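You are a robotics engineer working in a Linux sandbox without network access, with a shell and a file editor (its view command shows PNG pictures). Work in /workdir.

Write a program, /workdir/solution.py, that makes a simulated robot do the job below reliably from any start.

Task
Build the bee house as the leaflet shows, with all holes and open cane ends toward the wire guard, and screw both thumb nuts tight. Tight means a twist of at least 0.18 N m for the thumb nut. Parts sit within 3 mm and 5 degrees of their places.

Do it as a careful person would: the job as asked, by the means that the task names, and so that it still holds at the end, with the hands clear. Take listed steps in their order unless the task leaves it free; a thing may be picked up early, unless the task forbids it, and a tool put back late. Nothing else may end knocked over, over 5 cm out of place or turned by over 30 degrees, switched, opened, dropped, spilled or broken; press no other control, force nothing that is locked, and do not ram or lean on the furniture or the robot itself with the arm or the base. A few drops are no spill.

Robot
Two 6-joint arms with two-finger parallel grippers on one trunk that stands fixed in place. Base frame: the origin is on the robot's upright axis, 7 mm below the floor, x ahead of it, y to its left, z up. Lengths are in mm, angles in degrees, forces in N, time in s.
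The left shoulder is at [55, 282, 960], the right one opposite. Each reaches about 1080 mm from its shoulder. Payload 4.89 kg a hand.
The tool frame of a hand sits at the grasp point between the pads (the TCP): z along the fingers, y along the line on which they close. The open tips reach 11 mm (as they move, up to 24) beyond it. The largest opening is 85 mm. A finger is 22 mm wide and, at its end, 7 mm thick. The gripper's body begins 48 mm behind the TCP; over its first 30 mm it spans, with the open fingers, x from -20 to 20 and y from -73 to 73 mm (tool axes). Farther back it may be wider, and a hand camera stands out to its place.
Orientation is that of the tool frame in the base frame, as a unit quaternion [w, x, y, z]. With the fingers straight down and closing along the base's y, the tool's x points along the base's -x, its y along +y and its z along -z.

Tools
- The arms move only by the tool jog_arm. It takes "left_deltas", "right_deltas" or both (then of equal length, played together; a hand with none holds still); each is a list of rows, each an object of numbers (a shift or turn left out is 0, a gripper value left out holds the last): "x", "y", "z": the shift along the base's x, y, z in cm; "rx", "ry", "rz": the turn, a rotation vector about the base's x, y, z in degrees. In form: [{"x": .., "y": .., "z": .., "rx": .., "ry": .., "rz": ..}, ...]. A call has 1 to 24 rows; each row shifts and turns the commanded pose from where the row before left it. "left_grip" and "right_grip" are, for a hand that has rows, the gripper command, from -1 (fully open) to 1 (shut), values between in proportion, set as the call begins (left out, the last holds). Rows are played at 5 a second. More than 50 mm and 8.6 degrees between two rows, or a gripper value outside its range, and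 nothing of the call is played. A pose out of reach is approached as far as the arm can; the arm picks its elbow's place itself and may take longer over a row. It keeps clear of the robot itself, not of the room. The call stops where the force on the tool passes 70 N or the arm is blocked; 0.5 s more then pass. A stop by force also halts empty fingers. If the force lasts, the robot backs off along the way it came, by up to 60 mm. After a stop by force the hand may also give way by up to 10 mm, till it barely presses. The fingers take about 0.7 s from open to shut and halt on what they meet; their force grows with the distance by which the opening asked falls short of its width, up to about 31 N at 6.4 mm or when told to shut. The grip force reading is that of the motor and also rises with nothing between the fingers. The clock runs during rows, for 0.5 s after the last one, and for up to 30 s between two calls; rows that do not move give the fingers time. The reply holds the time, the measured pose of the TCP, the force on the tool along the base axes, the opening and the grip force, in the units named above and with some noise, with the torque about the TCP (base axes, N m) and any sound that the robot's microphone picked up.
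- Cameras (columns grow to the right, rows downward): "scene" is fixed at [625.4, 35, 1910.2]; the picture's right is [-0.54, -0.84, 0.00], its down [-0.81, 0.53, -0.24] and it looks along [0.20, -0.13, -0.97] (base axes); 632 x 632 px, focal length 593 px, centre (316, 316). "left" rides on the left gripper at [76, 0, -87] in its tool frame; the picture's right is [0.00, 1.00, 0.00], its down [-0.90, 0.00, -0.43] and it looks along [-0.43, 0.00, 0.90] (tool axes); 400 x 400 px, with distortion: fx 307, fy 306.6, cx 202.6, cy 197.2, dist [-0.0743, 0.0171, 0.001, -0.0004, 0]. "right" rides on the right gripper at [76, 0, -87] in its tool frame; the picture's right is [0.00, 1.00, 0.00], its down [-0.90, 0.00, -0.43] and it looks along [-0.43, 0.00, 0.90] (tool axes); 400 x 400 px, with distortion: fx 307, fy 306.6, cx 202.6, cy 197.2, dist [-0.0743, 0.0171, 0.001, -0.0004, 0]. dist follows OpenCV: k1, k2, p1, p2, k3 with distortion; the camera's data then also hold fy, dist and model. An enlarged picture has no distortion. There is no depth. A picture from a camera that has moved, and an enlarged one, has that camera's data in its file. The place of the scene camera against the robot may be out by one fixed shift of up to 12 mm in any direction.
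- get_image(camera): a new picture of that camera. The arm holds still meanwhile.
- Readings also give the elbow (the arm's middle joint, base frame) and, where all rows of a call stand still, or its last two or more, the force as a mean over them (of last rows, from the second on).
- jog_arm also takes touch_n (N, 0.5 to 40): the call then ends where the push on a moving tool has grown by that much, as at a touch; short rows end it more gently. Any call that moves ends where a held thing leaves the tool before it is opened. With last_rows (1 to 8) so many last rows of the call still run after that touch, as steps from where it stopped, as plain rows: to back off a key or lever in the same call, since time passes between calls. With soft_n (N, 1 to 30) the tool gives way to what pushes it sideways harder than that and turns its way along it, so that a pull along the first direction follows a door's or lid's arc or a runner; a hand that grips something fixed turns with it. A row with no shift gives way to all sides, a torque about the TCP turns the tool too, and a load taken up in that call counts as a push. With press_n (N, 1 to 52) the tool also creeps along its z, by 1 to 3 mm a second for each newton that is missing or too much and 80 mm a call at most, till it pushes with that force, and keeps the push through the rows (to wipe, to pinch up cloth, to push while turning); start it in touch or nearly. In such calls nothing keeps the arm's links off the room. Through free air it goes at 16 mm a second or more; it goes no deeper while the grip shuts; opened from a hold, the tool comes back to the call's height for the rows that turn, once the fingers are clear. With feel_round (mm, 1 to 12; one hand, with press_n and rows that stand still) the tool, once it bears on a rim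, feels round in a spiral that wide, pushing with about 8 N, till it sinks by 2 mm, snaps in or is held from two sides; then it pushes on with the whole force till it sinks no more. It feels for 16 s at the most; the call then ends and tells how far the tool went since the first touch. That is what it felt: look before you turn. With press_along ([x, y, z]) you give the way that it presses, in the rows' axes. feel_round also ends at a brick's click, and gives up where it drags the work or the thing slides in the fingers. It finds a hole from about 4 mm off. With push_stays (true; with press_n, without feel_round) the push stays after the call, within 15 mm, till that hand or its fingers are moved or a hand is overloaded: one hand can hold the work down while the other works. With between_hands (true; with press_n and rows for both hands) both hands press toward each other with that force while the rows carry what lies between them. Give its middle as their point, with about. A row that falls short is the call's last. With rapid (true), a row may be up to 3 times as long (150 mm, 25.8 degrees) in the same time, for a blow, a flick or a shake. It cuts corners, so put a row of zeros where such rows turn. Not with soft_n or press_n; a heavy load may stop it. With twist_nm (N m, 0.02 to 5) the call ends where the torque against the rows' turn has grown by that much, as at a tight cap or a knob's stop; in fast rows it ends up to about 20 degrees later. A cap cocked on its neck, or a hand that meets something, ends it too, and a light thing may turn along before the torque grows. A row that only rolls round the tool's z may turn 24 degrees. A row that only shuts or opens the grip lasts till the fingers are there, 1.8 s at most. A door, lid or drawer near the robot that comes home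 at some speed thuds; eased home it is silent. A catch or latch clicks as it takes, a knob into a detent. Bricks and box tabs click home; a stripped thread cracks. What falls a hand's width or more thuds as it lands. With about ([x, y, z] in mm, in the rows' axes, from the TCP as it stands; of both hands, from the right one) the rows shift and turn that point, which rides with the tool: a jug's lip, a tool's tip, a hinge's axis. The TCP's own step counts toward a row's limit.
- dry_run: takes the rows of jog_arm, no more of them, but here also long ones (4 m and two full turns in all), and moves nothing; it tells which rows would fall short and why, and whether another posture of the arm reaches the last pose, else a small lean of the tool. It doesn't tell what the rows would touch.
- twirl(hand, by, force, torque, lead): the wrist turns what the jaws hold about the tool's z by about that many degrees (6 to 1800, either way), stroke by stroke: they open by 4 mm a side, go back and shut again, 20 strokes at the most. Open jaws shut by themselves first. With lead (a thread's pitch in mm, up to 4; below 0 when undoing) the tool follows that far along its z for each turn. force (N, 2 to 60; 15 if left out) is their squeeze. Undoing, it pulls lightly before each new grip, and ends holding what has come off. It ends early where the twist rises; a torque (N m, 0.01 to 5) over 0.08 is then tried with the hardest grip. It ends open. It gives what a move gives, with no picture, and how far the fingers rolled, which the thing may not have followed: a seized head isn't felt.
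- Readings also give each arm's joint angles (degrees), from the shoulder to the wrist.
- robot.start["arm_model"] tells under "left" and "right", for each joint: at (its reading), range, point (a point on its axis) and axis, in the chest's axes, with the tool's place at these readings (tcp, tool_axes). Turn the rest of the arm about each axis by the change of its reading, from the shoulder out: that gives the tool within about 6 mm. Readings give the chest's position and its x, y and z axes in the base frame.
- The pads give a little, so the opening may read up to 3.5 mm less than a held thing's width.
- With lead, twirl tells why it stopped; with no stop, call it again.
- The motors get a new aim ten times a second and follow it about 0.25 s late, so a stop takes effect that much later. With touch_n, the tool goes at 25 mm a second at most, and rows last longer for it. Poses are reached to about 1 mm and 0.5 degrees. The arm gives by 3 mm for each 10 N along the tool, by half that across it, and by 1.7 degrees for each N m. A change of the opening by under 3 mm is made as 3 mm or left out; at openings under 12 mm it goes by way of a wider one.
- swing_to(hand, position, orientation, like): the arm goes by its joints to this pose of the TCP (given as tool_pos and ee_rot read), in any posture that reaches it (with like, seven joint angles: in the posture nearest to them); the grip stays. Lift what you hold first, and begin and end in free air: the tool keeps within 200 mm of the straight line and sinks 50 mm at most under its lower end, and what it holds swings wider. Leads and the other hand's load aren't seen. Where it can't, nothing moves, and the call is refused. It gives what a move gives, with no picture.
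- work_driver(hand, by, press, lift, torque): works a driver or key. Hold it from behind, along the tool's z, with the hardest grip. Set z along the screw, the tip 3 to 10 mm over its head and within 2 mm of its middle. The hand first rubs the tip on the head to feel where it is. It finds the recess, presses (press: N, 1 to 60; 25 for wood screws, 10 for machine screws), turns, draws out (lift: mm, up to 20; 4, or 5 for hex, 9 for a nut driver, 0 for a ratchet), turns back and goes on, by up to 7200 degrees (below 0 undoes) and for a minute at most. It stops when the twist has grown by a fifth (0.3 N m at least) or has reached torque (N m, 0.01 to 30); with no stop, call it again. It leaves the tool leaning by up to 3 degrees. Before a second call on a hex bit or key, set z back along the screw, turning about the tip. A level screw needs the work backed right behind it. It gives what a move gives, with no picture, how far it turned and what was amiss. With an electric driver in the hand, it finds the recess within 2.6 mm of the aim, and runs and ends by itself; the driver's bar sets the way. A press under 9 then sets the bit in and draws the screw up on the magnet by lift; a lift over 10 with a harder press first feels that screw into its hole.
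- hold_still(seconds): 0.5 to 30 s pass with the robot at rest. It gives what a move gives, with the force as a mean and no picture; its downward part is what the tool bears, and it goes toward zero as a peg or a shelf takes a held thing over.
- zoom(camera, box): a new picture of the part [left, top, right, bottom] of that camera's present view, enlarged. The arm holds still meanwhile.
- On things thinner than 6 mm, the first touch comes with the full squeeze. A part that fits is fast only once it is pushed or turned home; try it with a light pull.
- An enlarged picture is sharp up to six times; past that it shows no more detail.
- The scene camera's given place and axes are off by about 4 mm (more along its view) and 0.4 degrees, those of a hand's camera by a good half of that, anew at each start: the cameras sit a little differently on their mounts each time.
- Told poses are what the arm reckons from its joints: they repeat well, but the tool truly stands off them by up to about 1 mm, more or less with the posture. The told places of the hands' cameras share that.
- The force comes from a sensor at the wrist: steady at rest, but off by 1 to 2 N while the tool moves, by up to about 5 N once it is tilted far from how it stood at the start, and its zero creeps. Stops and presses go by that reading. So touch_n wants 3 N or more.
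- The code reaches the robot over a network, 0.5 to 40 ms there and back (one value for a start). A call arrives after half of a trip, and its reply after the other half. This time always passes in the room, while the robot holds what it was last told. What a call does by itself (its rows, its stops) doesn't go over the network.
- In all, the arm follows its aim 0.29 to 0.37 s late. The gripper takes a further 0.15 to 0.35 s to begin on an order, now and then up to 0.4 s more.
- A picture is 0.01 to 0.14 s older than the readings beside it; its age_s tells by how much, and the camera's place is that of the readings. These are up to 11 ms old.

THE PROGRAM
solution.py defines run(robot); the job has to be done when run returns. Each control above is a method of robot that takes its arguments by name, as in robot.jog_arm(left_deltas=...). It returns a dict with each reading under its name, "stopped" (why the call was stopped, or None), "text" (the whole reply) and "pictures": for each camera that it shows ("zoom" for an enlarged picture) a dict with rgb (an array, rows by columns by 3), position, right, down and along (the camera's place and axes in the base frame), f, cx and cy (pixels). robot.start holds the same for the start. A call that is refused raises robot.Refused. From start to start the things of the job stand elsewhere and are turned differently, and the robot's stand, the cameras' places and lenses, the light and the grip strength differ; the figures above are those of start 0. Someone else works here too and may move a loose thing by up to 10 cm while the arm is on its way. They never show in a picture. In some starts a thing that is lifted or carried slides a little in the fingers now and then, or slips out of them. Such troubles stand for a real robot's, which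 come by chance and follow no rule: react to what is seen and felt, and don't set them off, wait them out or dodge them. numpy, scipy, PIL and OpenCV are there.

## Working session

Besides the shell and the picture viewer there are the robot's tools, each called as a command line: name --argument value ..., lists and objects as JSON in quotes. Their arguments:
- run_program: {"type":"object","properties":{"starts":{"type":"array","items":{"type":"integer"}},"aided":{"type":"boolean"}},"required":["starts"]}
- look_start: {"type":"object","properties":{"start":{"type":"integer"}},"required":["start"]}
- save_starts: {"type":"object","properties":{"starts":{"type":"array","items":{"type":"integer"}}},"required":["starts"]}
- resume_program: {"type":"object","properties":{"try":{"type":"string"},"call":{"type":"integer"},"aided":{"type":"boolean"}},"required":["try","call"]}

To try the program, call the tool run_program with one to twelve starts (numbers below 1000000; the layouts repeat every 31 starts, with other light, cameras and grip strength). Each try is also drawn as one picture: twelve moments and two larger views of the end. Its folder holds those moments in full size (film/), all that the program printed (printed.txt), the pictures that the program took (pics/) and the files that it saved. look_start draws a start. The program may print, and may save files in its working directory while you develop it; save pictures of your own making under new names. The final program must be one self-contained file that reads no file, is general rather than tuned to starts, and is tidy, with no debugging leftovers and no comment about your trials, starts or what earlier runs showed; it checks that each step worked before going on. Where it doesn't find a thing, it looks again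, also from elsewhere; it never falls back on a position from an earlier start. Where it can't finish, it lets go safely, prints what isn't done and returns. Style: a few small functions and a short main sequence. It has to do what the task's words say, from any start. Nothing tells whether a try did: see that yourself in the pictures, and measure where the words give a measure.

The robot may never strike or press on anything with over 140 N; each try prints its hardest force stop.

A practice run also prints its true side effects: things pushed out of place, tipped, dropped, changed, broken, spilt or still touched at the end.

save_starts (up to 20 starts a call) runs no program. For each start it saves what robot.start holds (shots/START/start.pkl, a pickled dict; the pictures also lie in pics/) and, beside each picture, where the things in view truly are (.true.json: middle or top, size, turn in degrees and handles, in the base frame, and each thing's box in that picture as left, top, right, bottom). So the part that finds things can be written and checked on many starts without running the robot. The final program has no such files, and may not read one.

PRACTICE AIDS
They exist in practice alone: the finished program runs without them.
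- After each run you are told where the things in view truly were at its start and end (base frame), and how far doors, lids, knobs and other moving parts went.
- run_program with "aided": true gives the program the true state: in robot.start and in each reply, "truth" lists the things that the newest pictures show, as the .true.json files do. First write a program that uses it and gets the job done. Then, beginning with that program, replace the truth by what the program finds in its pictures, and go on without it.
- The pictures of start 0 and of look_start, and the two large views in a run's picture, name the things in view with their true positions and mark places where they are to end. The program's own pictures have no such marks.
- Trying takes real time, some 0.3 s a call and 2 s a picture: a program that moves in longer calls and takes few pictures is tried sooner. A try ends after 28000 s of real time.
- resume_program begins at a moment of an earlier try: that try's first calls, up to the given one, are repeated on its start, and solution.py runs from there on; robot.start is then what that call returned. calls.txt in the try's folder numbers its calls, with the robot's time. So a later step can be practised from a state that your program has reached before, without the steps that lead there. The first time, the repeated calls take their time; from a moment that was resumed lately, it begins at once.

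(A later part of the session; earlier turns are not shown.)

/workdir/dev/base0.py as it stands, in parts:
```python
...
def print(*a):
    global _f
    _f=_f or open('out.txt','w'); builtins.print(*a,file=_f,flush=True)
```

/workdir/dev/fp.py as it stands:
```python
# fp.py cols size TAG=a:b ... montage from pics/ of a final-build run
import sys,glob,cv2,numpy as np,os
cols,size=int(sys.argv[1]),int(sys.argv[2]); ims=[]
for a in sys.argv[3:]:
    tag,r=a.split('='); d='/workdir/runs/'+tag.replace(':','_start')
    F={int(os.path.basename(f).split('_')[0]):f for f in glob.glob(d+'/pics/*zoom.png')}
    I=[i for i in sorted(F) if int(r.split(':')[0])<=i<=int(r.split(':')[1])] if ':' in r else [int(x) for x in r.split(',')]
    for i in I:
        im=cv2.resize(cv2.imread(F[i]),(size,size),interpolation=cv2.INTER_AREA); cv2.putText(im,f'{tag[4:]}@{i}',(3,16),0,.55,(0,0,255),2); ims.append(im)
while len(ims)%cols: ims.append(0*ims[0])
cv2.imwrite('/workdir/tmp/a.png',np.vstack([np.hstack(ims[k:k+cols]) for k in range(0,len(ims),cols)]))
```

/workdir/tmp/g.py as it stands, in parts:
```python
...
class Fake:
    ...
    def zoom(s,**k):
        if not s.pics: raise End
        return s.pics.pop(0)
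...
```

View /workdir/tmp/a.png

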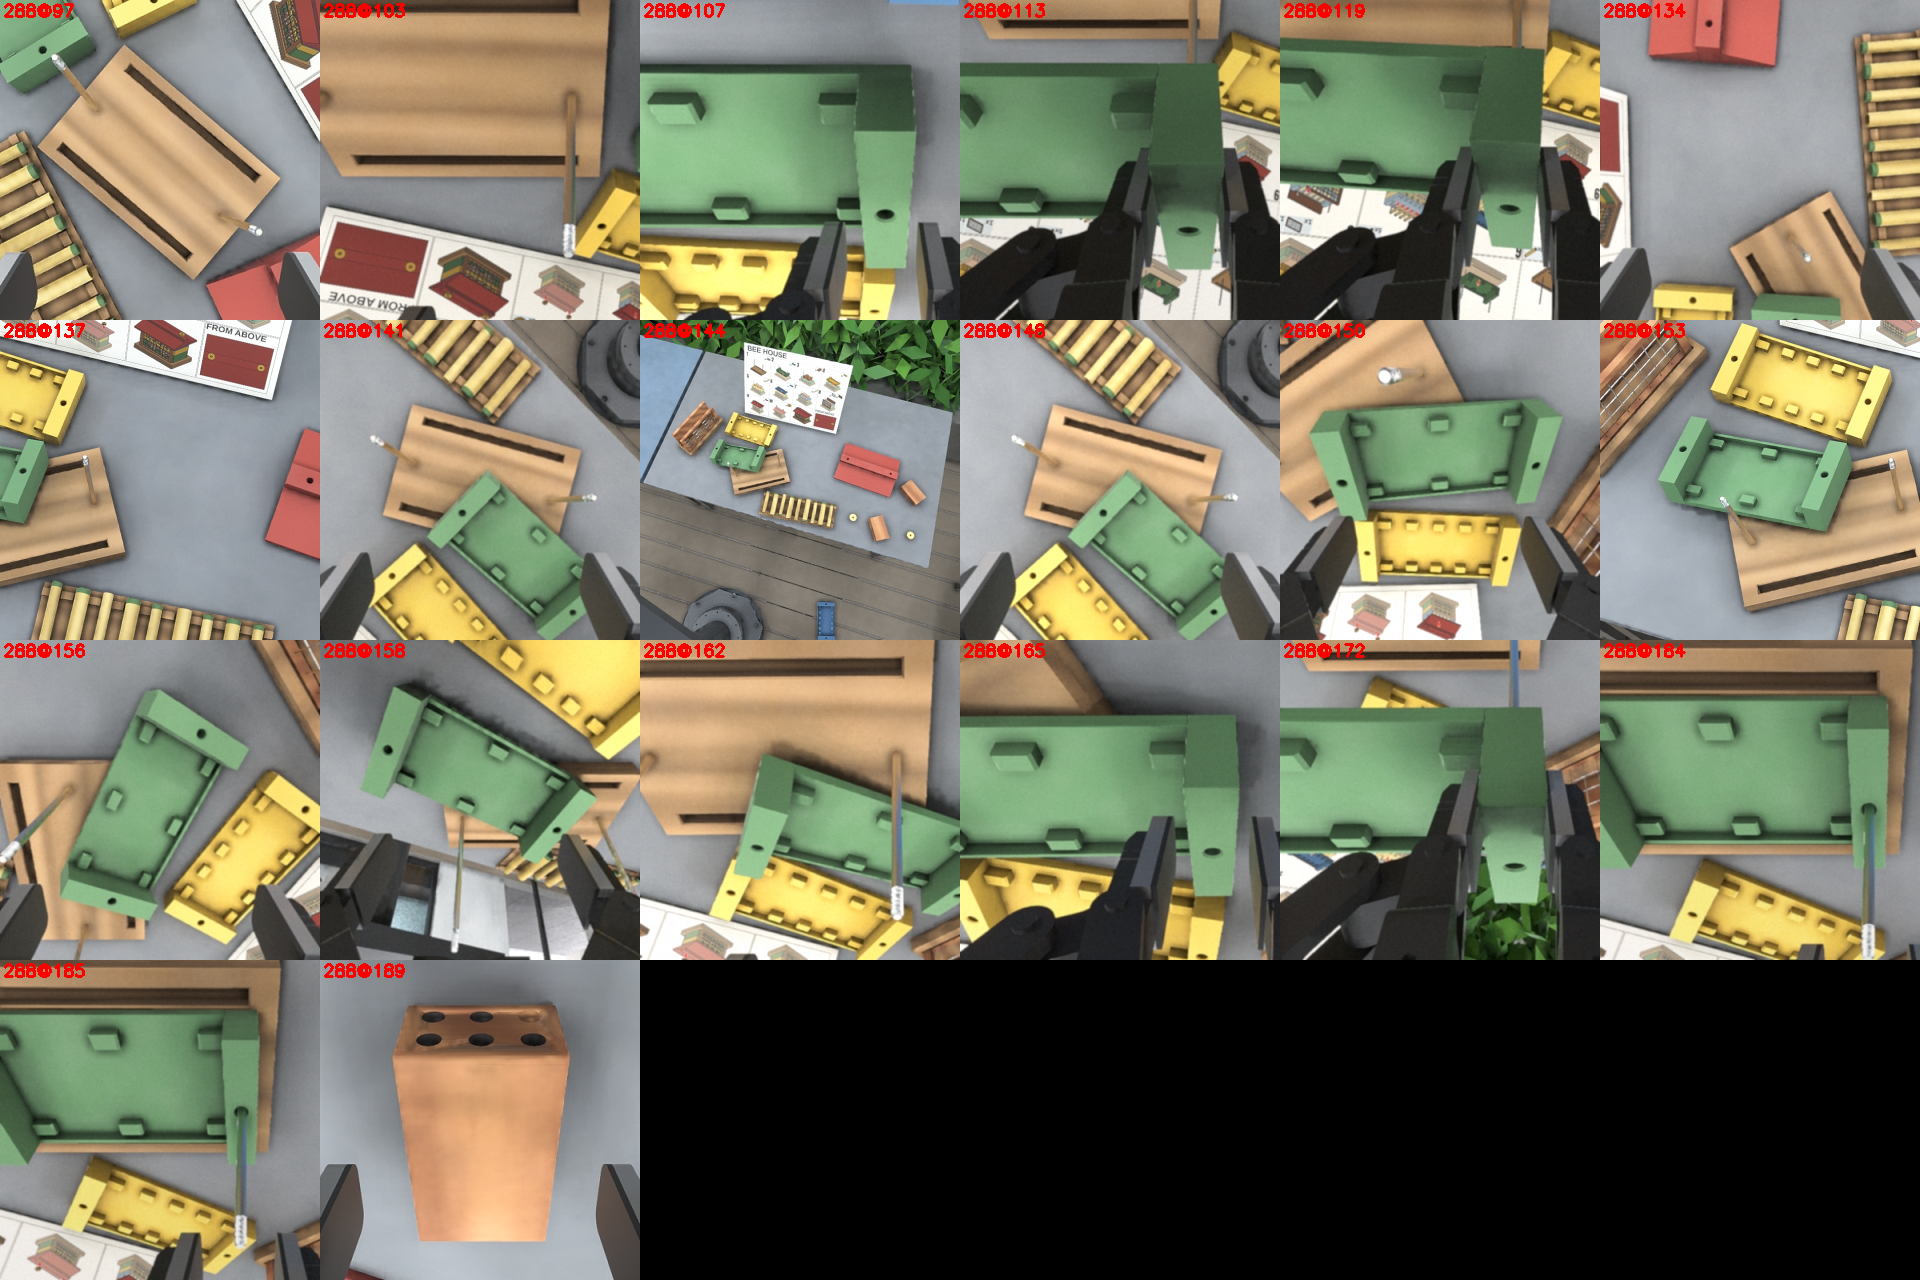

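```bash
cd /workdir; cat src/40_arm.py src/50_bench.py
```

```text
# ---------------------------------------------------------------------------------------- arms

DOWN = turn(y=180)
ROW_UNITS = np.array([10, 10, 10, 1, 1, 1])
UPPER_ARM, FOREARM, WRIST_OFFSET, WRIST_LINK, HAND_LENGTH = 425.0, 392.0, 134.0, 100.0, 242.0
LINK_SIZES = (UPPER_ARM + 60, 75), (FOREARM + 60, 68), (WRIST_OFFSET + 55, 66), (WRIST_LINK + 55, 66), (110, 48)
LINKS = [Shape(cylinders=[((0, 0, -65), (0, 0, length), radius)]) for length, radius in LINK_SIZES]


def tip_of(width):
    """How far the finger tips reach beyond the TCP at an opening."""
    return np.sqrt(57.49 ** 2 - (width / 2 - 5.7) ** 2) - 33


@lru_cache(None)
def hand_shape(width):
    h, t = width / 2, tip_of(width)
    finger = [(11, [(h, t), (h + 6.6, t), (h + 6.6, t - 37.5), (h, t - 37.5)]),
              (7.5, [(h + 5, t - 6.3), (h + 11.1, t - 6.3), (h + 13.1, t - 11.3), (h + 13.1, t - 38), (h + 5, t - 38)]),
              (14, [(h + 1, t - 38), (h + 14, t - 38), (h + 32, t - 45), (h + 38, t - 60), (h / 2, t - 60)]),
              (18, [(h / 2, t - 60), (h + 38, t - 60), (64 + h / 5, -66), (64 + h / 5, -92), (5, -92)])]
    solids = [prism([(s * y, z) for y, z in outline], 0, -x, x) for x, outline in finger for s in SIDES]
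    solids += [prism([(-20, -48), (20, -48), (42, -80), (42, -100), (-42, -100), (-42, -80)], 0, -20, 20),
               prism([(63, -92), (84, -82), (100, -106), (78, -117)], 1, -15, 15),
               prism([(30, -118), (72, -98), (76, -106), (30, -128)], 1, -6, 6), box(-56, -30, -17, 17, -122, -83)]
    return Shape(solids, [((0, 0, -135), (0, 0, -97), 38.5)])


@lru_cache(None)
def pad_shape(width):
    """The pads as the hand's own camera sees them."""
    h, t = width / 2, tip_of(width)
    outline = [(-11, t - 37.5), (11, t - 37.5), (11, t - 4), (7, t), (-7, t), (-11, t - 4)]
    return Shape([prism(outline, 1, s * h, s * (h + 1.6)) for s in SIDES],
                 marks=[box(11, 11, s * (h + 1.6), s * (h + 6.7), t - 37.5, t - 4)[[1, 2, 6, 5]] for s in SIDES])


def body(shape, T):
    """A passing stand-in for a piece of the robot or for what it carries."""
    thing = Thing("robot", "robot", shape, [])
    thing.T = T
    return thing


def pointing(start, end, y=(0.31, 0.57, 0.76)):
    z = unit(end - start)
    x = unit(np.cross(y, z))
    return np.vstack([np.c_[x, np.cross(z, x), z, start], [0, 0, 0, 1]])


def line(A, B, pace=45.0, long_way=False):
    """Eased poses from A to B.  What is level at both ends stays level."""
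    q = Rotation.from_matrix((B @ inv(A))[:3, :3]).as_quat()
    yaw = wrapped(2 * bearing(q[[3, 2]]))
    tilt, way = turn_of(turn(z=-yaw) @ B @ inv(A)), B[:3, 3] - A[:3, 3]
    yaw -= long_way * np.copysign(360, yaw)
    count = int(max(norm(way) / pace, np.hypot(yaw, norm(tilt)) / min(8.2, pace / 3)))
    parts = np.cumsum([0.3, 0.7, *[1] * count, 0.6, 0.3, 0.1]) / (count + 2)
    return [moved(moved(A, np.r_[part * way, part * tilt]), np.r_[0, 0, 0, 0, 0, part * yaw]) for part in parts]


def is_askew(T):
    """Whether the fingers lie rather flat, or one is higher than the other, at a tool pose."""
    return T[2, 2] > -0.55 or abs(T[2, 1]) > 0.12


def short_of(T, distance):
    """A pose on the way to a hold: over it, or behind it if it is askew."""
    return T @ shift(z=-distance) if is_askew(T) else shift(z=distance) @ T


class Arm:
    """One arm: its readings, the pose it was last sent to (aim) and the thing it holds."""

    def __init__(self, robot, name):
        self.robot, self.name, self.held, self.grasp = robot, name, None, None
        self.shoulder = np.add(robot.start["chest position"], robot.start["arm_model"][name]["point"][0])
        self.side = np.sign(self.shoulder[1])
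        self.home = shift(*self.shoulder + [310, 30 * self.side, -90]) @ DOWN
        self.parked = self.bodies(self.home, 85)
        self.read(robot.start)
        self.aim = self.T
        self.camera = Camera(robot, name, self)

    def read(self, reply):
        self.T = shift(*reply[f"{self.name}_tool_pos"])
        self.T[:3, :3] = Rotation.from_quat(np.roll(reply[f"{self.name}_ee_rot"], -1)).as_matrix()
        self.force, self.torque = (np.array(reply[f"{self.name}_ft_{what}"]) for what in ("force", "torque"))
        self.width = float(np.clip(reply[f"{self.name}_grip_width"], 0, 86))
        if self.held:
            self.held.T = self.T @ inv(self.grasp)

    @property
    def at_home(self):
        return norm(self.T[:3, 3] - self.home[:3, 3]) < 10

    def wrist_of(self, T):
        """For tool poses: the wrist's three joints from the forearm on, and the elbow's axis."""
        last = T[..., :3, 3] - HAND_LENGTH * T[..., :3, 2]
        x, y, _ = np.moveaxis(last - self.shoulder, -1, 0)
        heading = np.arctan2(y, x) + self.side * np.arcsin(WRIST_OFFSET / np.maximum(np.hypot(x, y), WRIST_OFFSET))
        axis = np.stack([-np.sin(heading), np.cos(heading), 0 * heading], -1)
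        middle = last - WRIST_LINK * unit(np.cross(T[..., :3, 2], axis))
        return middle + self.side * WRIST_OFFSET * axis, middle, last, axis

    def spin_of(self, T):
        _, middle, last, _ = self.wrist_of(T)
        return bearing([((middle - last) * T[..., :3, k]).sum(-1) for k in (0, 1)])

    def elbow_of(self, wrist, axis):
        way, span = unit(wrist - self.shoulder), norm(wrist - self.shoulder, axis=-1, keepdims=True)
        foot = np.minimum(UPPER_ARM, (UPPER_ARM ** 2 - FOREARM ** 2 + span ** 2) / (2 * span))
        return self.shoulder + foot * way + np.sqrt(UPPER_ARM ** 2 - foot ** 2) * np.cross(way, axis)

    def spare_reach(self, T):
        """How much farther the arm could stretch at tool poses; below 0 where it can't take them."""
        def pitch(link):
            return bearing([np.cross(link, axis)[..., 2], link[..., 2]])

        first, middle, last, axis = self.wrist_of(T)
        span, bend = first - self.shoulder, pitch(last - middle) - pitch(first - self.elbow_of(first, axis))
        easy = (abs(self.spin_of(T)) < 171) & (abs((axis * T[..., :3, 2]).sum(-1)) < 0.9)
        easy &= (bend < 177) & (np.cross(span, axis)[..., 2] > 150) & (norm(middle[..., :2], axis=-1) > 225)
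        return np.where(easy, UPPER_ARM + FOREARM - 7 - norm(span, axis=-1), -999.0)

    def drawn_in(self, T):
        """The pose, shifted level toward the shoulder as far as the arm's length demands."""
        span = self.wrist_of(T)[0] - self.shoulder
        excess = norm(span[:2]) - np.sqrt(max(0, (UPPER_ARM + FOREARM - 7.5) ** 2 - span[2] ** 2))
        return shift(*-max(0, excess) * unit(span[:2])) @ T

    def bodies(self, T=None, width=None):
        """The hand and the links at a tool pose."""
        T, width = self.T if T is None else T, self.width if width is None else width
        first, middle, last, axis = self.wrist_of(T)
        elbow = self.elbow_of(first, axis)
        ends = [(self.shoulder + middle - first, elbow + middle - first), (elbow, first), (first, middle),
                (middle, last), (last, T[:3, 3])]
        return [body(hand_shape(round(width)), T)] + [body(link, pointing(*end)) for link, end in zip(LINKS, ends)]

    def row(self, T):
        """The row that moves the aim on to a pose."""
        row = (step_between(self.aim, T) / ROW_UNITS).round(2)
        self.aim = moved(self.aim, row * ROW_UNITS)
        return dict(zip(("x", "y", "z", "rx", "ry", "rz"), row.tolist()))

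    def jog(self, poses, width=None, **options):
        """Go through the poses, five a second.  Returns why the arm stopped short, or None."""
        if width is not None:
            options[f"{self.name}_grip"] = float(np.clip(1 - 2 * width / 85, -1, 1))
        for start in range(0, len(poses), 24):
            options[f"{self.name}_deltas"] = [self.row(T) for T in poses[start:start + 24]]
            reply = self.robot.jog_arm(**options)
            self.read(reply)
            if reply["stopped"]:
                self.aim = self.T
                if "left the tool" in reply["stopped"]:
                    self.held = None
                    raise Trouble(f"something slipped out of the {self.name} hand")
                return reply["stopped"]
        return None

    def move(self, poses, width=None):
        """Go through the poses in free air."""
        stop = self.jog(poses + poses[-1:], width)
        if stop or norm(self.T[:3, 3] - self.aim[:3, 3]) > 6:
            self.aim = self.T
            raise Trouble(f"the {self.name} arm stopped short ({stop or 'out of reach'})")

    def grip(self, width):
        self.jog([self.aim], width)

    def rise(self, height):
        """Go straight up, slowly at first."""
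        first, top = (self.drawn_in(shift(z=z) @ self.aim) for z in (min(height, 25), height))
        self.move(line(self.aim, first, 8)[:-2] + line(first, top, 16)[1:])

    def let_go(self, opening, height):
        self.held = None
        self.grip(max(opening, self.width + 4))
        if is_askew(self.aim):
            self.move(line(self.aim, short_of(self.aim, height), 10))
        self.rise(height)

    def rub(self, poses):
        """Go through the poses pressing lightly down, as far as that works, and lift off."""
        with suppress(Trouble):  # a loss of touch is reported as a slip
            self.jog([self.aim] * 2 + poses, press_n=6, press_along=[0, 0, -1])
        with suppress(Trouble):
            self.jog(line(self.aim, shift(z=15) @ self.aim, 6))
        self.aim = self.T

    def settle(self, T):
        """Come to a pose as closely as the joints' play allows, by dropping onto it anew."""
        self.move(line(self.aim, T, 20))
        points = placed(inv(self.grasp), self.held.shape.corners * [0.8, 0.8, 0]) if self.held else np.zeros((1, 3))
        for k in range(6):
            if norm((placed(self.T, points) - placed(T, points))[:, :2], axis=1).max() < 0.6 + 0.05 * k:
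                break
            self.move([shift(z=4) @ self.aim, moved(self.aim, 0.5 * step_between(self.T, T))])
        note('settled', k, step_between(self.T, T))

    def lower(self, depth, force=5.0, way=-UP):
        """Go down, or another way, by feel.  Returns how much of the depth was left at the touch."""
        goal = self.T[:3, 3] @ way + depth
        heights = np.r_[np.arange(depth, 9, -5.0)[1:], np.arange(min(8, depth - 1), 0, -2.0), 0]
        self.jog([shift(*(depth - height) * way) @ self.aim for height in heights], touch_n=force)
        note('lowered', depth, 'left', round(goal - self.T[:3, 3] @ way, 1), self.force, self.torque)
        return goal - self.T[:3, 3] @ way


# ------------------------------------------------------------------------------------ the bench

def gap_between(a, b, far):
    """Roughly the distance between two things, up to far."""
    for one, other in ((a, b), (b, a)):
        T, low, high = inv(other.T) @ one.T, other.shape.low - far, other.shape.high + far
        corners = placed(T, one.shape.corners)
        if (corners.min(0) > high).any() or (corners.max(0) < low).any():
            break
        points = placed(T, one.shape.wire)
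        far = other.shape.distance(points[((points > low) & (points < high)).all(1)]).min(initial=far)
        if far <= 0:
            break
    return far


def clearance(bodies, obstacles, far):
    middles, radii = np.reshape([o.middle for o in obstacles], (-1, 3)), np.array([o.shape.radius for o in obstacles])
    for one in bodies:
        for near in np.flatnonzero(norm(middles - one.middle, axis=1) < radii + one.shape.radius + far):
            far = gap_between(one, obstacles[near], far) if far > 0 else far
    return far


class Bench:
    """The robot and all that is known of the things on its table."""

    def __init__(self, robot):
        self.robot, self.scene = robot, Camera(robot, "scene")
        self.arms = [Arm(robot, "left"), Arm(robot, "right")]
        self.floor, self.rack, self.stand, self.leaflet = make_floor(), make_rack(), make_stand(), make_leaflet()
        self.parts = make_parts()
        self.things = [self.leaflet, self.floor, self.rack, self.stand, *self.parts]
        self.table = 740.0  # a usual height, till it has been measured
        self.edge = shift(-999)  # on the table's front edge, with x pointing inward; out of reach till it has been seen
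        self.area = None

    def mark_area(self):
        """The table surely reaches as far as the things on it stand."""
        feet = corners_of(self.things)[:, :2]
        self.area = Shape([prism(feet[ConvexHull(feet).vertices], 2, -9, 9)])

    def of_kind(self, *kinds):
        return [thing for kind in kinds for thing in self.things if thing.kind == kind]

    def other(self, arm):
        return self.arms[arm is self.arms[0]]

    def lot(self, thing):
        """The thing and all that rests in it."""
        return [thing] + [part for part in self.parts if part.holder is thing]

    @property
    def house(self):
        return self.lot(self.floor)

    def obstacles(self, *leaving_out):
        leaving_out += tuple(arm.held for arm in self.arms)
        return [thing for thing in self.things if thing not in leaving_out]

    def supports(self, thing):
        """Whether the thing would rest on something, neither floating nor sunk into the table."""
        height = corners_of([thing])[:, 2].min() - self.table
        return height > -6 and clearance([thing], self.obstacles(*self.lot(thing)), min(height, 3)) < 3

    def off_table(self, thing):
        """How far a thing is over the table or in front of it."""
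        corners = corners_of([thing])
        return max(corners[:, 2].min() - self.table, ((self.edge[:3, 3] - corners) @ self.edge[:3, 0]).min())

    def room(self, arm, T, width, obstacles, load=None, far=20.0):
        """How far the arm at a pose, with a load (thing, grasp), keeps off obstacles, table and the parked arm."""
        bodies, obstacles = arm.bodies(T, width), obstacles + self.other(arm).parked
        far = min(far, *map(self.off_table, bodies))
        return clearance(bodies + ([body(load[0].shape, T @ inv(load[1]))] if load else []), obstacles, far)

    def route(self, arm, A, B, width, obstacles, load=None, care=16.0):
        """The lowest clear way up, across and down from one tool pose to another, or None.

        Up and down it keeps most of the room that its ends have, as far as care goes."""
        def clear(poses, margin):
            return all(self.room(arm, T, width, obstacles, load, margin) >= margin for T in poses)

        margins = [self.room(arm, T, width, obstacles, load, care) for T in (A, B)]
        margins = min(margins[0], 0.7 * margins[0]) - 0.5, max(0, 0.7 * margins[1] - 0.5)
        for lift, long_way in sorted(product(range(0, 330, 30), (False, True)), key=lambda way: way[0] + 400 * way[1]):
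            above = [shift(z=max(A[2, 3], B[2, 3]) + lift - T[2, 3]) @ T for T in (A, B)]
            tops = [arm.drawn_in(T) for T in above]
            legs = [(A, above[0], False), (*tops, long_way), (above[1], B, False)]
            up, across, down = ([arm.drawn_in(T) for T in line(P, Q, 20, way)] for P, Q, way in legs)
            if (arm.spare_reach(np.array(across)) > -5).all() and clear(tops + across, 16):
                poses = [arm.drawn_in(T) for P, Q, way in legs if not np.allclose(P, Q) for T in line(P, Q, 42, way)]
                return poses + [B] if clear(up, margins[0]) and clear(down, margins[1]) else None
        return None

    def travel(self, arm, T, width=None):
        """Take the arm to a pose, and its fingers to an opening, around everything else."""
        if width and width < arm.width - 3:
            arm.grip(width)
        obstacles = [thing for thing in self.things if thing is not arm.held] + self.other(arm).bodies()
        way = self.route(arm, arm.aim, T, width or arm.width, obstacles, arm.held and (arm.held, arm.grasp), care=1)
        if way is None:
            raise Trouble(f"there is no clear way for the {arm.name} arm")
        arm.move(way, width)

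    def park(self, sparing=None):
        """Draw the idle arms back from the table."""
        for arm in self.arms:
            if arm is not sparing and not arm.held and not arm.at_home:
                self.travel(arm, arm.home)

    def look(self, camera, points=None, margin=15.0):
        robot = [b for arm in self.arms for b in arm.bodies()]
        return View(camera.picture(points, margin), camera, self.things + robot)

    def view_from_hand(self, things, arms, liking, margin):
        """Look at things from the free viewpoint whose line of sight is liked best."""
        corners, choices = corners_of(things), []
        middle = (corners.min(0) + corners.max(0)) / 2
        distance = max(200, 1.7 * norm(corners - middle, axis=1).max() + 50)
        for arm, yaw, lean, farther in product(arms, range(0, 360, 15), (-25, 0, 20, 40), (0, 60, 130)):
            camera = turn(z=yaw) @ DOWN @ turn(y=-lean) @ arm.camera.fixing
            sight = camera[:3, :3] @ unit(np.array([0, -0.1, 1]))
            camera[:3, 3] = middle - (distance + farther) * sight
            T = camera @ inv(arm.camera.fixing)
            effort = norm(turn_of(T @ inv(arm.T))) / 400 + norm(middle - arm.shoulder) / 300 + farther / 200
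            if arm.spare_reach(T) > 0 and abs(arm.spin_of(T)) < 150:
                hidden = np.any([hidden_by(t, corners, camera[:3, 3], -3) for t in self.obstacles(*things)], axis=0)
                choices.append((effort + (lean > 20) + 3 * hidden.mean() - liking(sight), arm, T))
        for _, arm, T in sorted(choices, key=lambda choice: choice[0]):
            busy = [b for other in self.arms if other.held for b in [other.held, *other.bodies()]]
            if self.room(arm, T, 85, self.obstacles() + busy, far=40) >= 40:
                self.park(arm)
                self.travel(arm, T, 85)
                return self.look(arm.camera, corners, margin)
        raise Trouble(f"no hand can get a view of the {things[0].name}")
```

```bash
cd /workdir; cat > solution.py <<'E'
def run(robot):
    print(robot.start["text"])
    robot.get_image(camera="left")
    robot.zoom(camera="scene", box=[60,130,460,530])
E
cat runs/048_start288/pics/113_zoom.json; cat runs/048_start288/pics/119_zoom.json; python dev/fp.py 3 600 048:288=103,113,119
```

```text
{"position": [750.9, -4.1, 1036.2], "right": [-0.5634, 0.8262, -0.0018], "down": [0.5358, 0.3671, 0.7604], "along": [0.6289, 0.4274, -0.6496], "f": 423.0, "cx": 293.9, "cy": 145.0, "age_s": 0.028}{"position": [750.7, -3.5, 1034.7], "right": [-0.5636, 0.826, -0.0006], "down": [0.5342, 0.3651, 0.7625], "along": [0.63, 0.4294, -0.6471], "f": 424.1, "cx": 294.6, "cy": 143.6, "age_s": 0.032}
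```

resume_program --try "048_start288" --call 92

```text
start 288: the program ran to its end; ended at 288 s after 2 calls; force stops 0; side effects: bee tray block is still touched; picture: runs/049_start288/film.png
truly, at the start (base frame, mm): bee house floor middle [904.0, -1.0, 821.0], turned -78.0 degrees; nest tray middle [800.0, 231.0, 754.0], turned -74.0 degrees; drilled block middle [1032.0, -460.0, 749.0], turned -25.0 degrees; drilled block middle [833.0, -405.0, 749.0], turned -47.0 degrees; nest tray middle [938.0, 261.0, 747.0], turned -79.0 degrees; thick bamboo cane middle [733.0, 17.0, 747.0], turned -78.0 degrees; thick bamboo cane middle [747.0, -47.0, 747.0], turned -78.0 degrees; thick bamboo cane middle [761.0, -112.0, 747.0], turned 102.0 degrees; thick bamboo cane middle [776.0, -180.0, 747.0], turned -78.0 degrees; nest tray middle [665.0, 205.0, 745.0], turned -75.0 degrees; thin bamboo cane middle [727.0, 47.0, 745.0], turned -78.0 degrees; thin bamboo cane middle [741.0, -18.0, 745.0], turned 102.0 degrees; thin bamboo cane middle [755.0, -82.0, 745.0], turned -78.0 degrees; thin bamboo cane middle [769.0, -147.0, 745.0], turned -78.0 degrees; thin bamboo cane middle [783.0, -211.0, 745.0], turned -78.0 degrees; back panel middle [818.0, 468.0, 794.0], turned -5.0 degrees
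truly, at the end (base frame, mm): bee house floor middle [914.0, -3.0, 821.0], turned -55.0 degrees; nest tray middle [914.0, -3.0, 814.0], turned -55.0 degrees; drilled block middle [1032.0, -460.0, 749.0], turned -25.0 degrees; drilled block middle [833.0, -405.0, 749.0], turned -47.0 degrees; nest tray middle [938.0, 261.0, 747.0], turned -79.0 degrees; thick bamboo cane middle [733.0, 17.0, 747.0], turned -78.0 degrees; thick bamboo cane middle [747.0, -47.0, 747.0], turned -78.0 degrees; thick bamboo cane middle [761.0, -112.0, 747.0], turned 102.0 degrees; thick bamboo cane middle [776.0, -180.0, 747.0], turned -78.0 degrees; nest tray middle [665.0, 205.0, 745.0], turned -75.0 degrees; thin bamboo cane middle [727.0, 47.0, 745.0], turned -78.0 degrees; thin bamboo cane middle [741.0, -18.0, 745.0], turned 102.0 degrees; thin bamboo cane middle [755.0, -82.0, 745.0], turned -78.0 degrees; thin bamboo cane middle [769.0, -147.0, 745.0], turned -78.0 degrees; thin bamboo cane middle [783.0, -211.0, 745.0], turned -78.0 degrees; back panel middle [818.0, 468.0, 794.0], turned -5.0 degrees
time: 288.2
left_tool_pos: [838.5, 55.1, 842.7]
left_ee_rot: [0.199, -0.289, 0.935, 0.06]
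left_ft_force: [-0.9, -0.8, -1.1]
left_ft_torque: [0.2, 0.01, 0.05]
left_grip_width: 22.1
left_grasp_force: 43.9
left_joint angles: [21.6, 55.2, 0.0, 59.4, 128.7, 109.7, 53.5]
left_elbow: [382.3, 285.0, 1202.0]
right_tool_pos: [370.3, -450.3, 869.9]
right_ee_rot: [0.001, -0.001, 1.0, -0.002]
right_ft_force: [0.0, 0.2, -0.2]
right_ft_torque: [0.01, 0.01, 0.02]
right_grip_width: 85.1
right_grasp_force: 0.1
right_joint angles: [-30.9, -15.7, 0.0, 146.8, 131.3, 90.1, -31.1]
right_elbow: [-35.1, -354.9, 1369.0]
left joints allow a turn about the tool's z of: [220.0, -120.0]
chest position: [0.1, -0.1, 960.1]
chest axes: [[1.0, 0.0, -0.0001], [0.0, 1.0, 0.0], [0.0001, 0.0, 1.0]]
```

View /workdir/tmp/a.png

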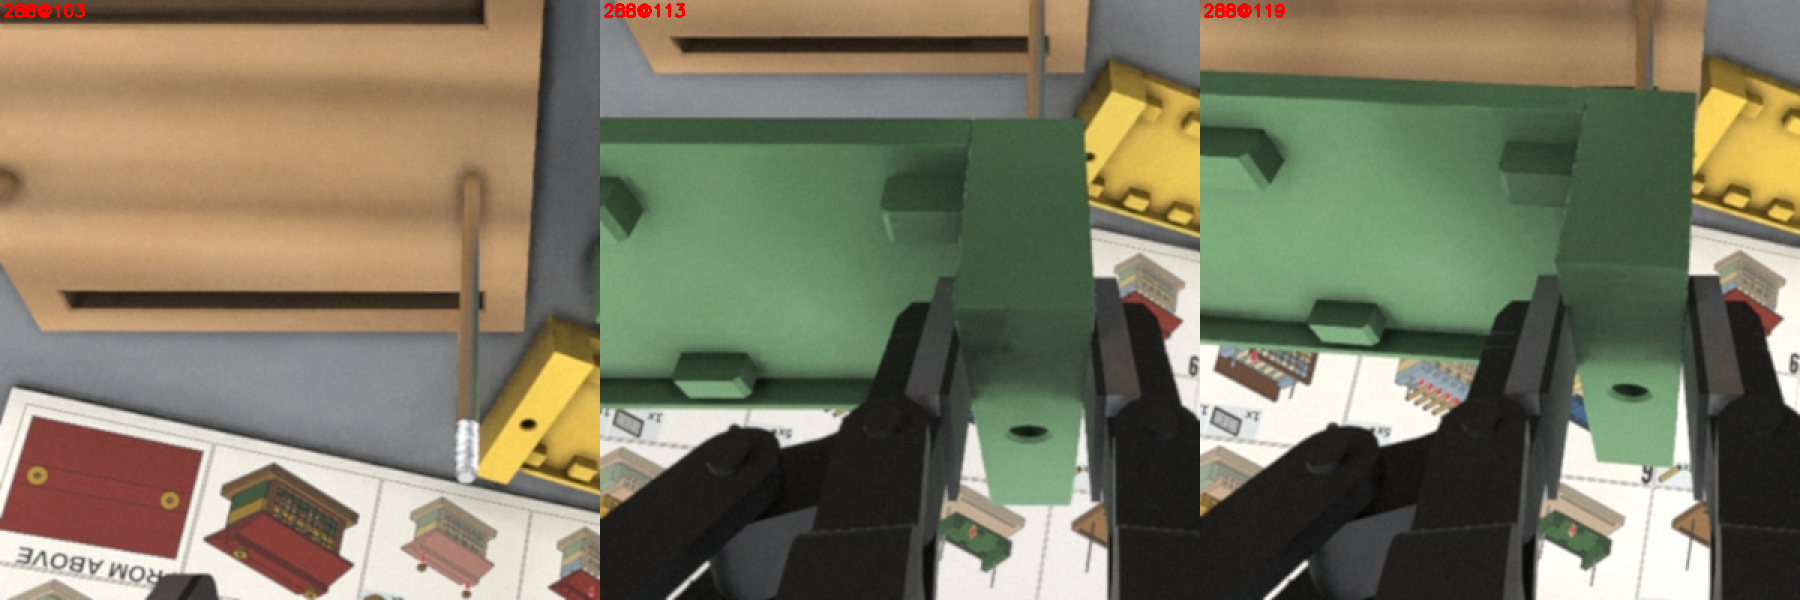

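resume_program --try "048_start288" --call 93

```text
start 288: the program ran to its end; ended at 291 s after 2 calls; force stops 0; side effects: bee tray block is still touched; picture: runs/050_start288/film.png
truly, at the start (base frame, mm): bee house floor middle [904.0, -1.0, 821.0], turned -78.0 degrees; nest tray middle [800.0, 231.0, 754.0], turned -74.0 degrees; drilled block middle [1032.0, -460.0, 749.0], turned -25.0 degrees; drilled block middle [833.0, -405.0, 749.0], turned -47.0 degrees; nest tray middle [938.0, 261.0, 747.0], turned -79.0 degrees; thick bamboo cane middle [733.0, 17.0, 747.0], turned -78.0 degrees; thick bamboo cane middle [747.0, -47.0, 747.0], turned -78.0 degrees; thick bamboo cane middle [761.0, -112.0, 747.0], turned 102.0 degrees; thick bamboo cane middle [776.0, -180.0, 747.0], turned -78.0 degrees; nest tray middle [665.0, 205.0, 745.0], turned -75.0 degrees; thin bamboo cane middle [727.0, 47.0, 745.0], turned -78.0 degrees; thin bamboo cane middle [741.0, -18.0, 745.0], turned 102.0 degrees; thin bamboo cane middle [755.0, -82.0, 745.0], turned -78.0 degrees; thin bamboo cane middle [769.0, -147.0, 745.0], turned -78.0 degrees; thin bamboo cane middle [783.0, -211.0, 745.0], turned -78.0 degrees; back panel middle [818.0, 468.0, 794.0], turned -5.0 degrees
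truly, at the end (base frame, mm): bee house floor middle [914.0, -3.0, 821.0], turned -55.0 degrees; nest tray middle [914.0, -3.0, 780.0], turned -55.0 degrees; drilled block middle [1032.0, -460.0, 749.0], turned -25.0 degrees; drilled block middle [833.0, -405.0, 749.0], turned -47.0 degrees; nest tray middle [938.0, 261.0, 747.0], turned -79.0 degrees; thick bamboo cane middle [733.0, 17.0, 747.0], turned -78.0 degrees; thick bamboo cane middle [747.0, -47.0, 747.0], turned -78.0 degrees; thick bamboo cane middle [761.0, -112.0, 747.0], turned 102.0 degrees; thick bamboo cane middle [776.0, -180.0, 747.0], turned -78.0 degrees; nest tray middle [665.0, 205.0, 745.0], turned -75.0 degrees; thin bamboo cane middle [727.0, 47.0, 745.0], turned -78.0 degrees; thin bamboo cane middle [741.0, -18.0, 745.0], turned 102.0 degrees; thin bamboo cane middle [755.0, -82.0, 745.0], turned -78.0 degrees; thin bamboo cane middle [769.0, -147.0, 745.0], turned -78.0 degrees; thin bamboo cane middle [783.0, -211.0, 745.0], turned -78.0 degrees; back panel middle [818.0, 468.0, 794.0], turned -5.0 degrees
time: 291.2
left_tool_pos: [838.1, 54.0, 807.5]
left_ee_rot: [0.202, -0.289, 0.934, 0.061]
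left_ft_force: [-1.1, -0.5, -0.4]
left_ft_torque: [0.07, -0.16, 0.03]
left_grip_width: 22.1
left_grasp_force: 43.9
left_joint angles: [21.8, 57.7, 0.0, 60.3, 132.3, 109.9, 53.6]
left_elbow: [391.3, 280.0, 1187.0]
right_tool_pos: [370.3, -450.3, 869.9]
right_ee_rot: [0.001, -0.001, 1.0, -0.002]
right_ft_force: [-0.1, -0.3, 0.0]
right_ft_torque: [0.09, -0.01, 0.02]
right_grip_width: 85.1
right_grasp_force: 0.1
right_joint angles: [-30.9, -15.7, 0.0, 146.8, 131.3, 90.1, -31.1]
right_elbow: [-35.1, -354.9, 1369.0]
left joints allow a turn about the tool's z of: [220.0, -120.0]
chest position: [0.1, -0.1, 960.1]
chest axes: [[1.0, 0.0, -0.0001], [0.0, 1.0, 0.0], [0.0001, 0.0, 1.0]]
stopped in row 11 (left hand): the force on the tool changed by as much as was asked; the commanded pose now lies on the row's line, as far along as the tool got
```

resume_program --try "048_start288" --call 94

```text
start 288: the program ran to its end; ended at 296 s after 2 calls; force stops 0; side effects: bee tray block is still touched; picture: runs/051_start288/film.png
truly, at the start (base frame, mm): bee house floor middle [904.0, -1.0, 821.0], turned -78.0 degrees; nest tray middle [800.0, 231.0, 754.0], turned -74.0 degrees; drilled block middle [1032.0, -460.0, 749.0], turned -25.0 degrees; drilled block middle [833.0, -405.0, 749.0], turned -47.0 degrees; nest tray middle [938.0, 261.0, 747.0], turned -79.0 degrees; thick bamboo cane middle [733.0, 17.0, 747.0], turned -78.0 degrees; thick bamboo cane middle [747.0, -47.0, 747.0], turned -78.0 degrees; thick bamboo cane middle [761.0, -112.0, 747.0], turned 102.0 degrees; thick bamboo cane middle [776.0, -180.0, 747.0], turned -78.0 degrees; nest tray middle [665.0, 205.0, 745.0], turned -75.0 degrees; thin bamboo cane middle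 [727.0, 47.0, 745.0], turned -78.0 degrees; thin bamboo cane middle [741.0, -18.0, 745.0], turned 102.0 degrees; thin bamboo cane middle [755.0, -82.0, 745.0], turned -78.0 degrees; thin bamboo cane middle [769.0, -147.0, 745.0], turned -78.0 degrees; thin bamboo cane middle [783.0, -211.0, 745.0], turned -78.0 degrees; back panel middle [818.0, 468.0, 794.0], turned -5.0 degrees
truly, at the end (base frame, mm): bee house floor middle [914.0, -3.0, 821.0], turned -55.0 degrees; nest tray middle [913.0, -3.0, 960.0], turned -55.0 degrees; drilled block middle [1032.0, -460.0, 749.0], turned -25.0 degrees; drilled block middle [833.0, -405.0, 749.0], turned -47.0 degrees; nest tray middle [938.0, 261.0, 747.0], turned -79.0 degrees; thick bamboo cane middle [733.0, 17.0, 747.0], turned -78.0 degrees; thick bamboo cane middle [747.0, -47.0, 747.0], turned -78.0 degrees; thick bamboo cane middle [761.0, -112.0, 747.0], turned 102.0 degrees; thick bamboo cane middle [776.0, -180.0, 747.0], turned -78.0 degrees; nest tray middle [665.0, 205.0, 745.0], turned -75.0 degrees; thin bamboo cane middle [727.0, 47.0, 745.0], turned -78.0 degrees; thin bamboo cane middle [741.0, -18.0, 745.0], turned 102.0 degrees; thin bamboo cane middle [755.0, -82.0, 745.0], turned -78.0 degrees; thin bamboo cane middle [769.0, -147.0, 745.0], turned -78.0 degrees; thin bamboo cane middle [783.0, -211.0, 745.0], turned -78.0 degrees; back panel middle [818.0, 468.0, 794.0], turned -5.0 degrees
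time: 296.0
left_tool_pos: [837.4, 55.0, 987.8]
left_ee_rot: [0.201, -0.29, 0.934, 0.06]
left_ft_force: [-0.9, -0.4, -1.9]
left_ft_torque: [0.17, -0.03, 0.02]
left_grip_width: 22.1
left_grasp_force: 43.9
left_joint angles: [21.7, 48.2, 0.0, 50.5, 113.0, 109.7, 53.6]
left_elbow: [352.3, 297.0, 1243.0]
right_tool_pos: [370.3, -450.3, 869.9]
right_ee_rot: [0.001, -0.001, 1.0, -0.002]
right_ft_force: [-0.1, 0.2, -0.1]
right_ft_torque: [0.02, -0.01, 0.02]
right_grip_width: 85.1
right_grasp_force: 0.1
right_joint angles: [-30.9, -15.7, 0.0, 146.7, 131.3, 90.1, -31.1]
right_elbow: [-35.1, -354.9, 1369.0]
left joints allow a turn about the tool's z of: [220.0, -120.0]
chest position: [0.0, -0.1, 960.1]
chest axes: [[1.0, 0.0, 0.0], [0.0, 1.0, 0.0], [0.0, 0.0, 1.0]]
```

```bash
cd /workdir; cat runs/048_start295/printed.txt; ls runs/048_start295/pics | grep png | sort -n | tail -70 | tr '\n' ' '; wc -l runs/048_start295/calls.txt
```

```text
At the yellow tray: something slipped out of the left hand.
At the wire guard: something slipped out of the left hand.
At the back panel: something slipped out of the left hand.
At the thumb nut: something slipped out of the right hand.
At the thumb nut: the thumb nut is not where it was.
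At the thumb nut: the thumb nut is not where it was.
At the thumb nut: the thumb nut is not where it was.
At the thumb nut: the thumb nut is not where it was.
At the thumb nut: the thumb nut is not where it was.
At the thumb nut: the thumb nut is not where it was.
At the thumb nut: the thumb nut is not where it was.
Stopping, as every attempt at the thumb nut failed. Not done: tighten thumb nut, tighten thumb nut
434_zoom.png 440_zoom.png 451_zoom.png 454_zoom.png 456_zoom.png 460_zoom.png 465_zoom.png 472_zoom.png 475_zoom.png 478_zoom.png 495_zoom.png 504_zoom.png 508_zoom.png 510_zoom.png 515_zoom.png 521_zoom.png 538_zoom.png 545_zoom.png 548_zoom.png 551_zoom.png 561_zoom.png 564_zoom.png 567_zoom.png 575_zoom.png 578_zoom.png 581_zoom.png 595_zoom.png 599_zoom.png 606_zoom.png 613_zoom.png 614_zoom.png 617_zoom.png 629_zoom.png 632_zoom.png 634_zoom.png 636_zoom.png 639_zoom.png 647_zoom.png 648_zoom.png 653_zoom.png 654_zoom.png 657_zoom.png 663_zoom.png 664_zoom.png 669_zoom.png 670_zoom.png 672_zoom.png 677_zoom.png 679_zoom.png 682_zoom.png 686_zoom.png 688_zoom.png 691_zoom.png 844_zoom.png 987_zoom.png 992_zoom.png 994_zoom.png 998_zoom.png 1003_zoom.png 1005_zoom.png 1009_zoom.png 1015_zoom.png 1017_zoom.png 1021_zoom.png 1026_zoom.png 1028_zoom.png 1032_zoom.png 1036_zoom.png 1038_zoom.png 1042_zoom.png 983 runs/048_start295/calls.txt
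```

```bash
cd /workdir; ls runs/051_start288/pics runs/050_start288/pics runs/048_start288/film; python - <<'E'
import cv2,glob,numpy as np
ims=[]
for r in ('049','050','051'):
    for k in ('left','zoom'):
        f=sorted(glob.glob(f'runs/{r}_start288/pics/*{k}.png'))[-1]
        ims.append(cv2.resize(cv2.imread(f),(600,600)))
cv2.imwrite('tmp/b.png',np.vstack([np.hstack(ims[0::2]),np.hstack(ims[1::2])]))
E
python dev/fp.py 6 320 048:295=647:1042
```

```text
runs/048_start288/film:
00_0s.png
01_80s.png
02_143s.png
03_283s.png
04_471s.png
05_727s.png
06_1247s.png
07_1612s.png
08_1999s.png
09_2474s.png
10_3048s.png
11_3745s.png

runs/050_start288/pics:
120_left.json
120_left.png
121_zoom.json
121_zoom.png

runs/051_start288/pics:
121_left.json
121_left.png
122_zoom.json
122_zoom.png
```

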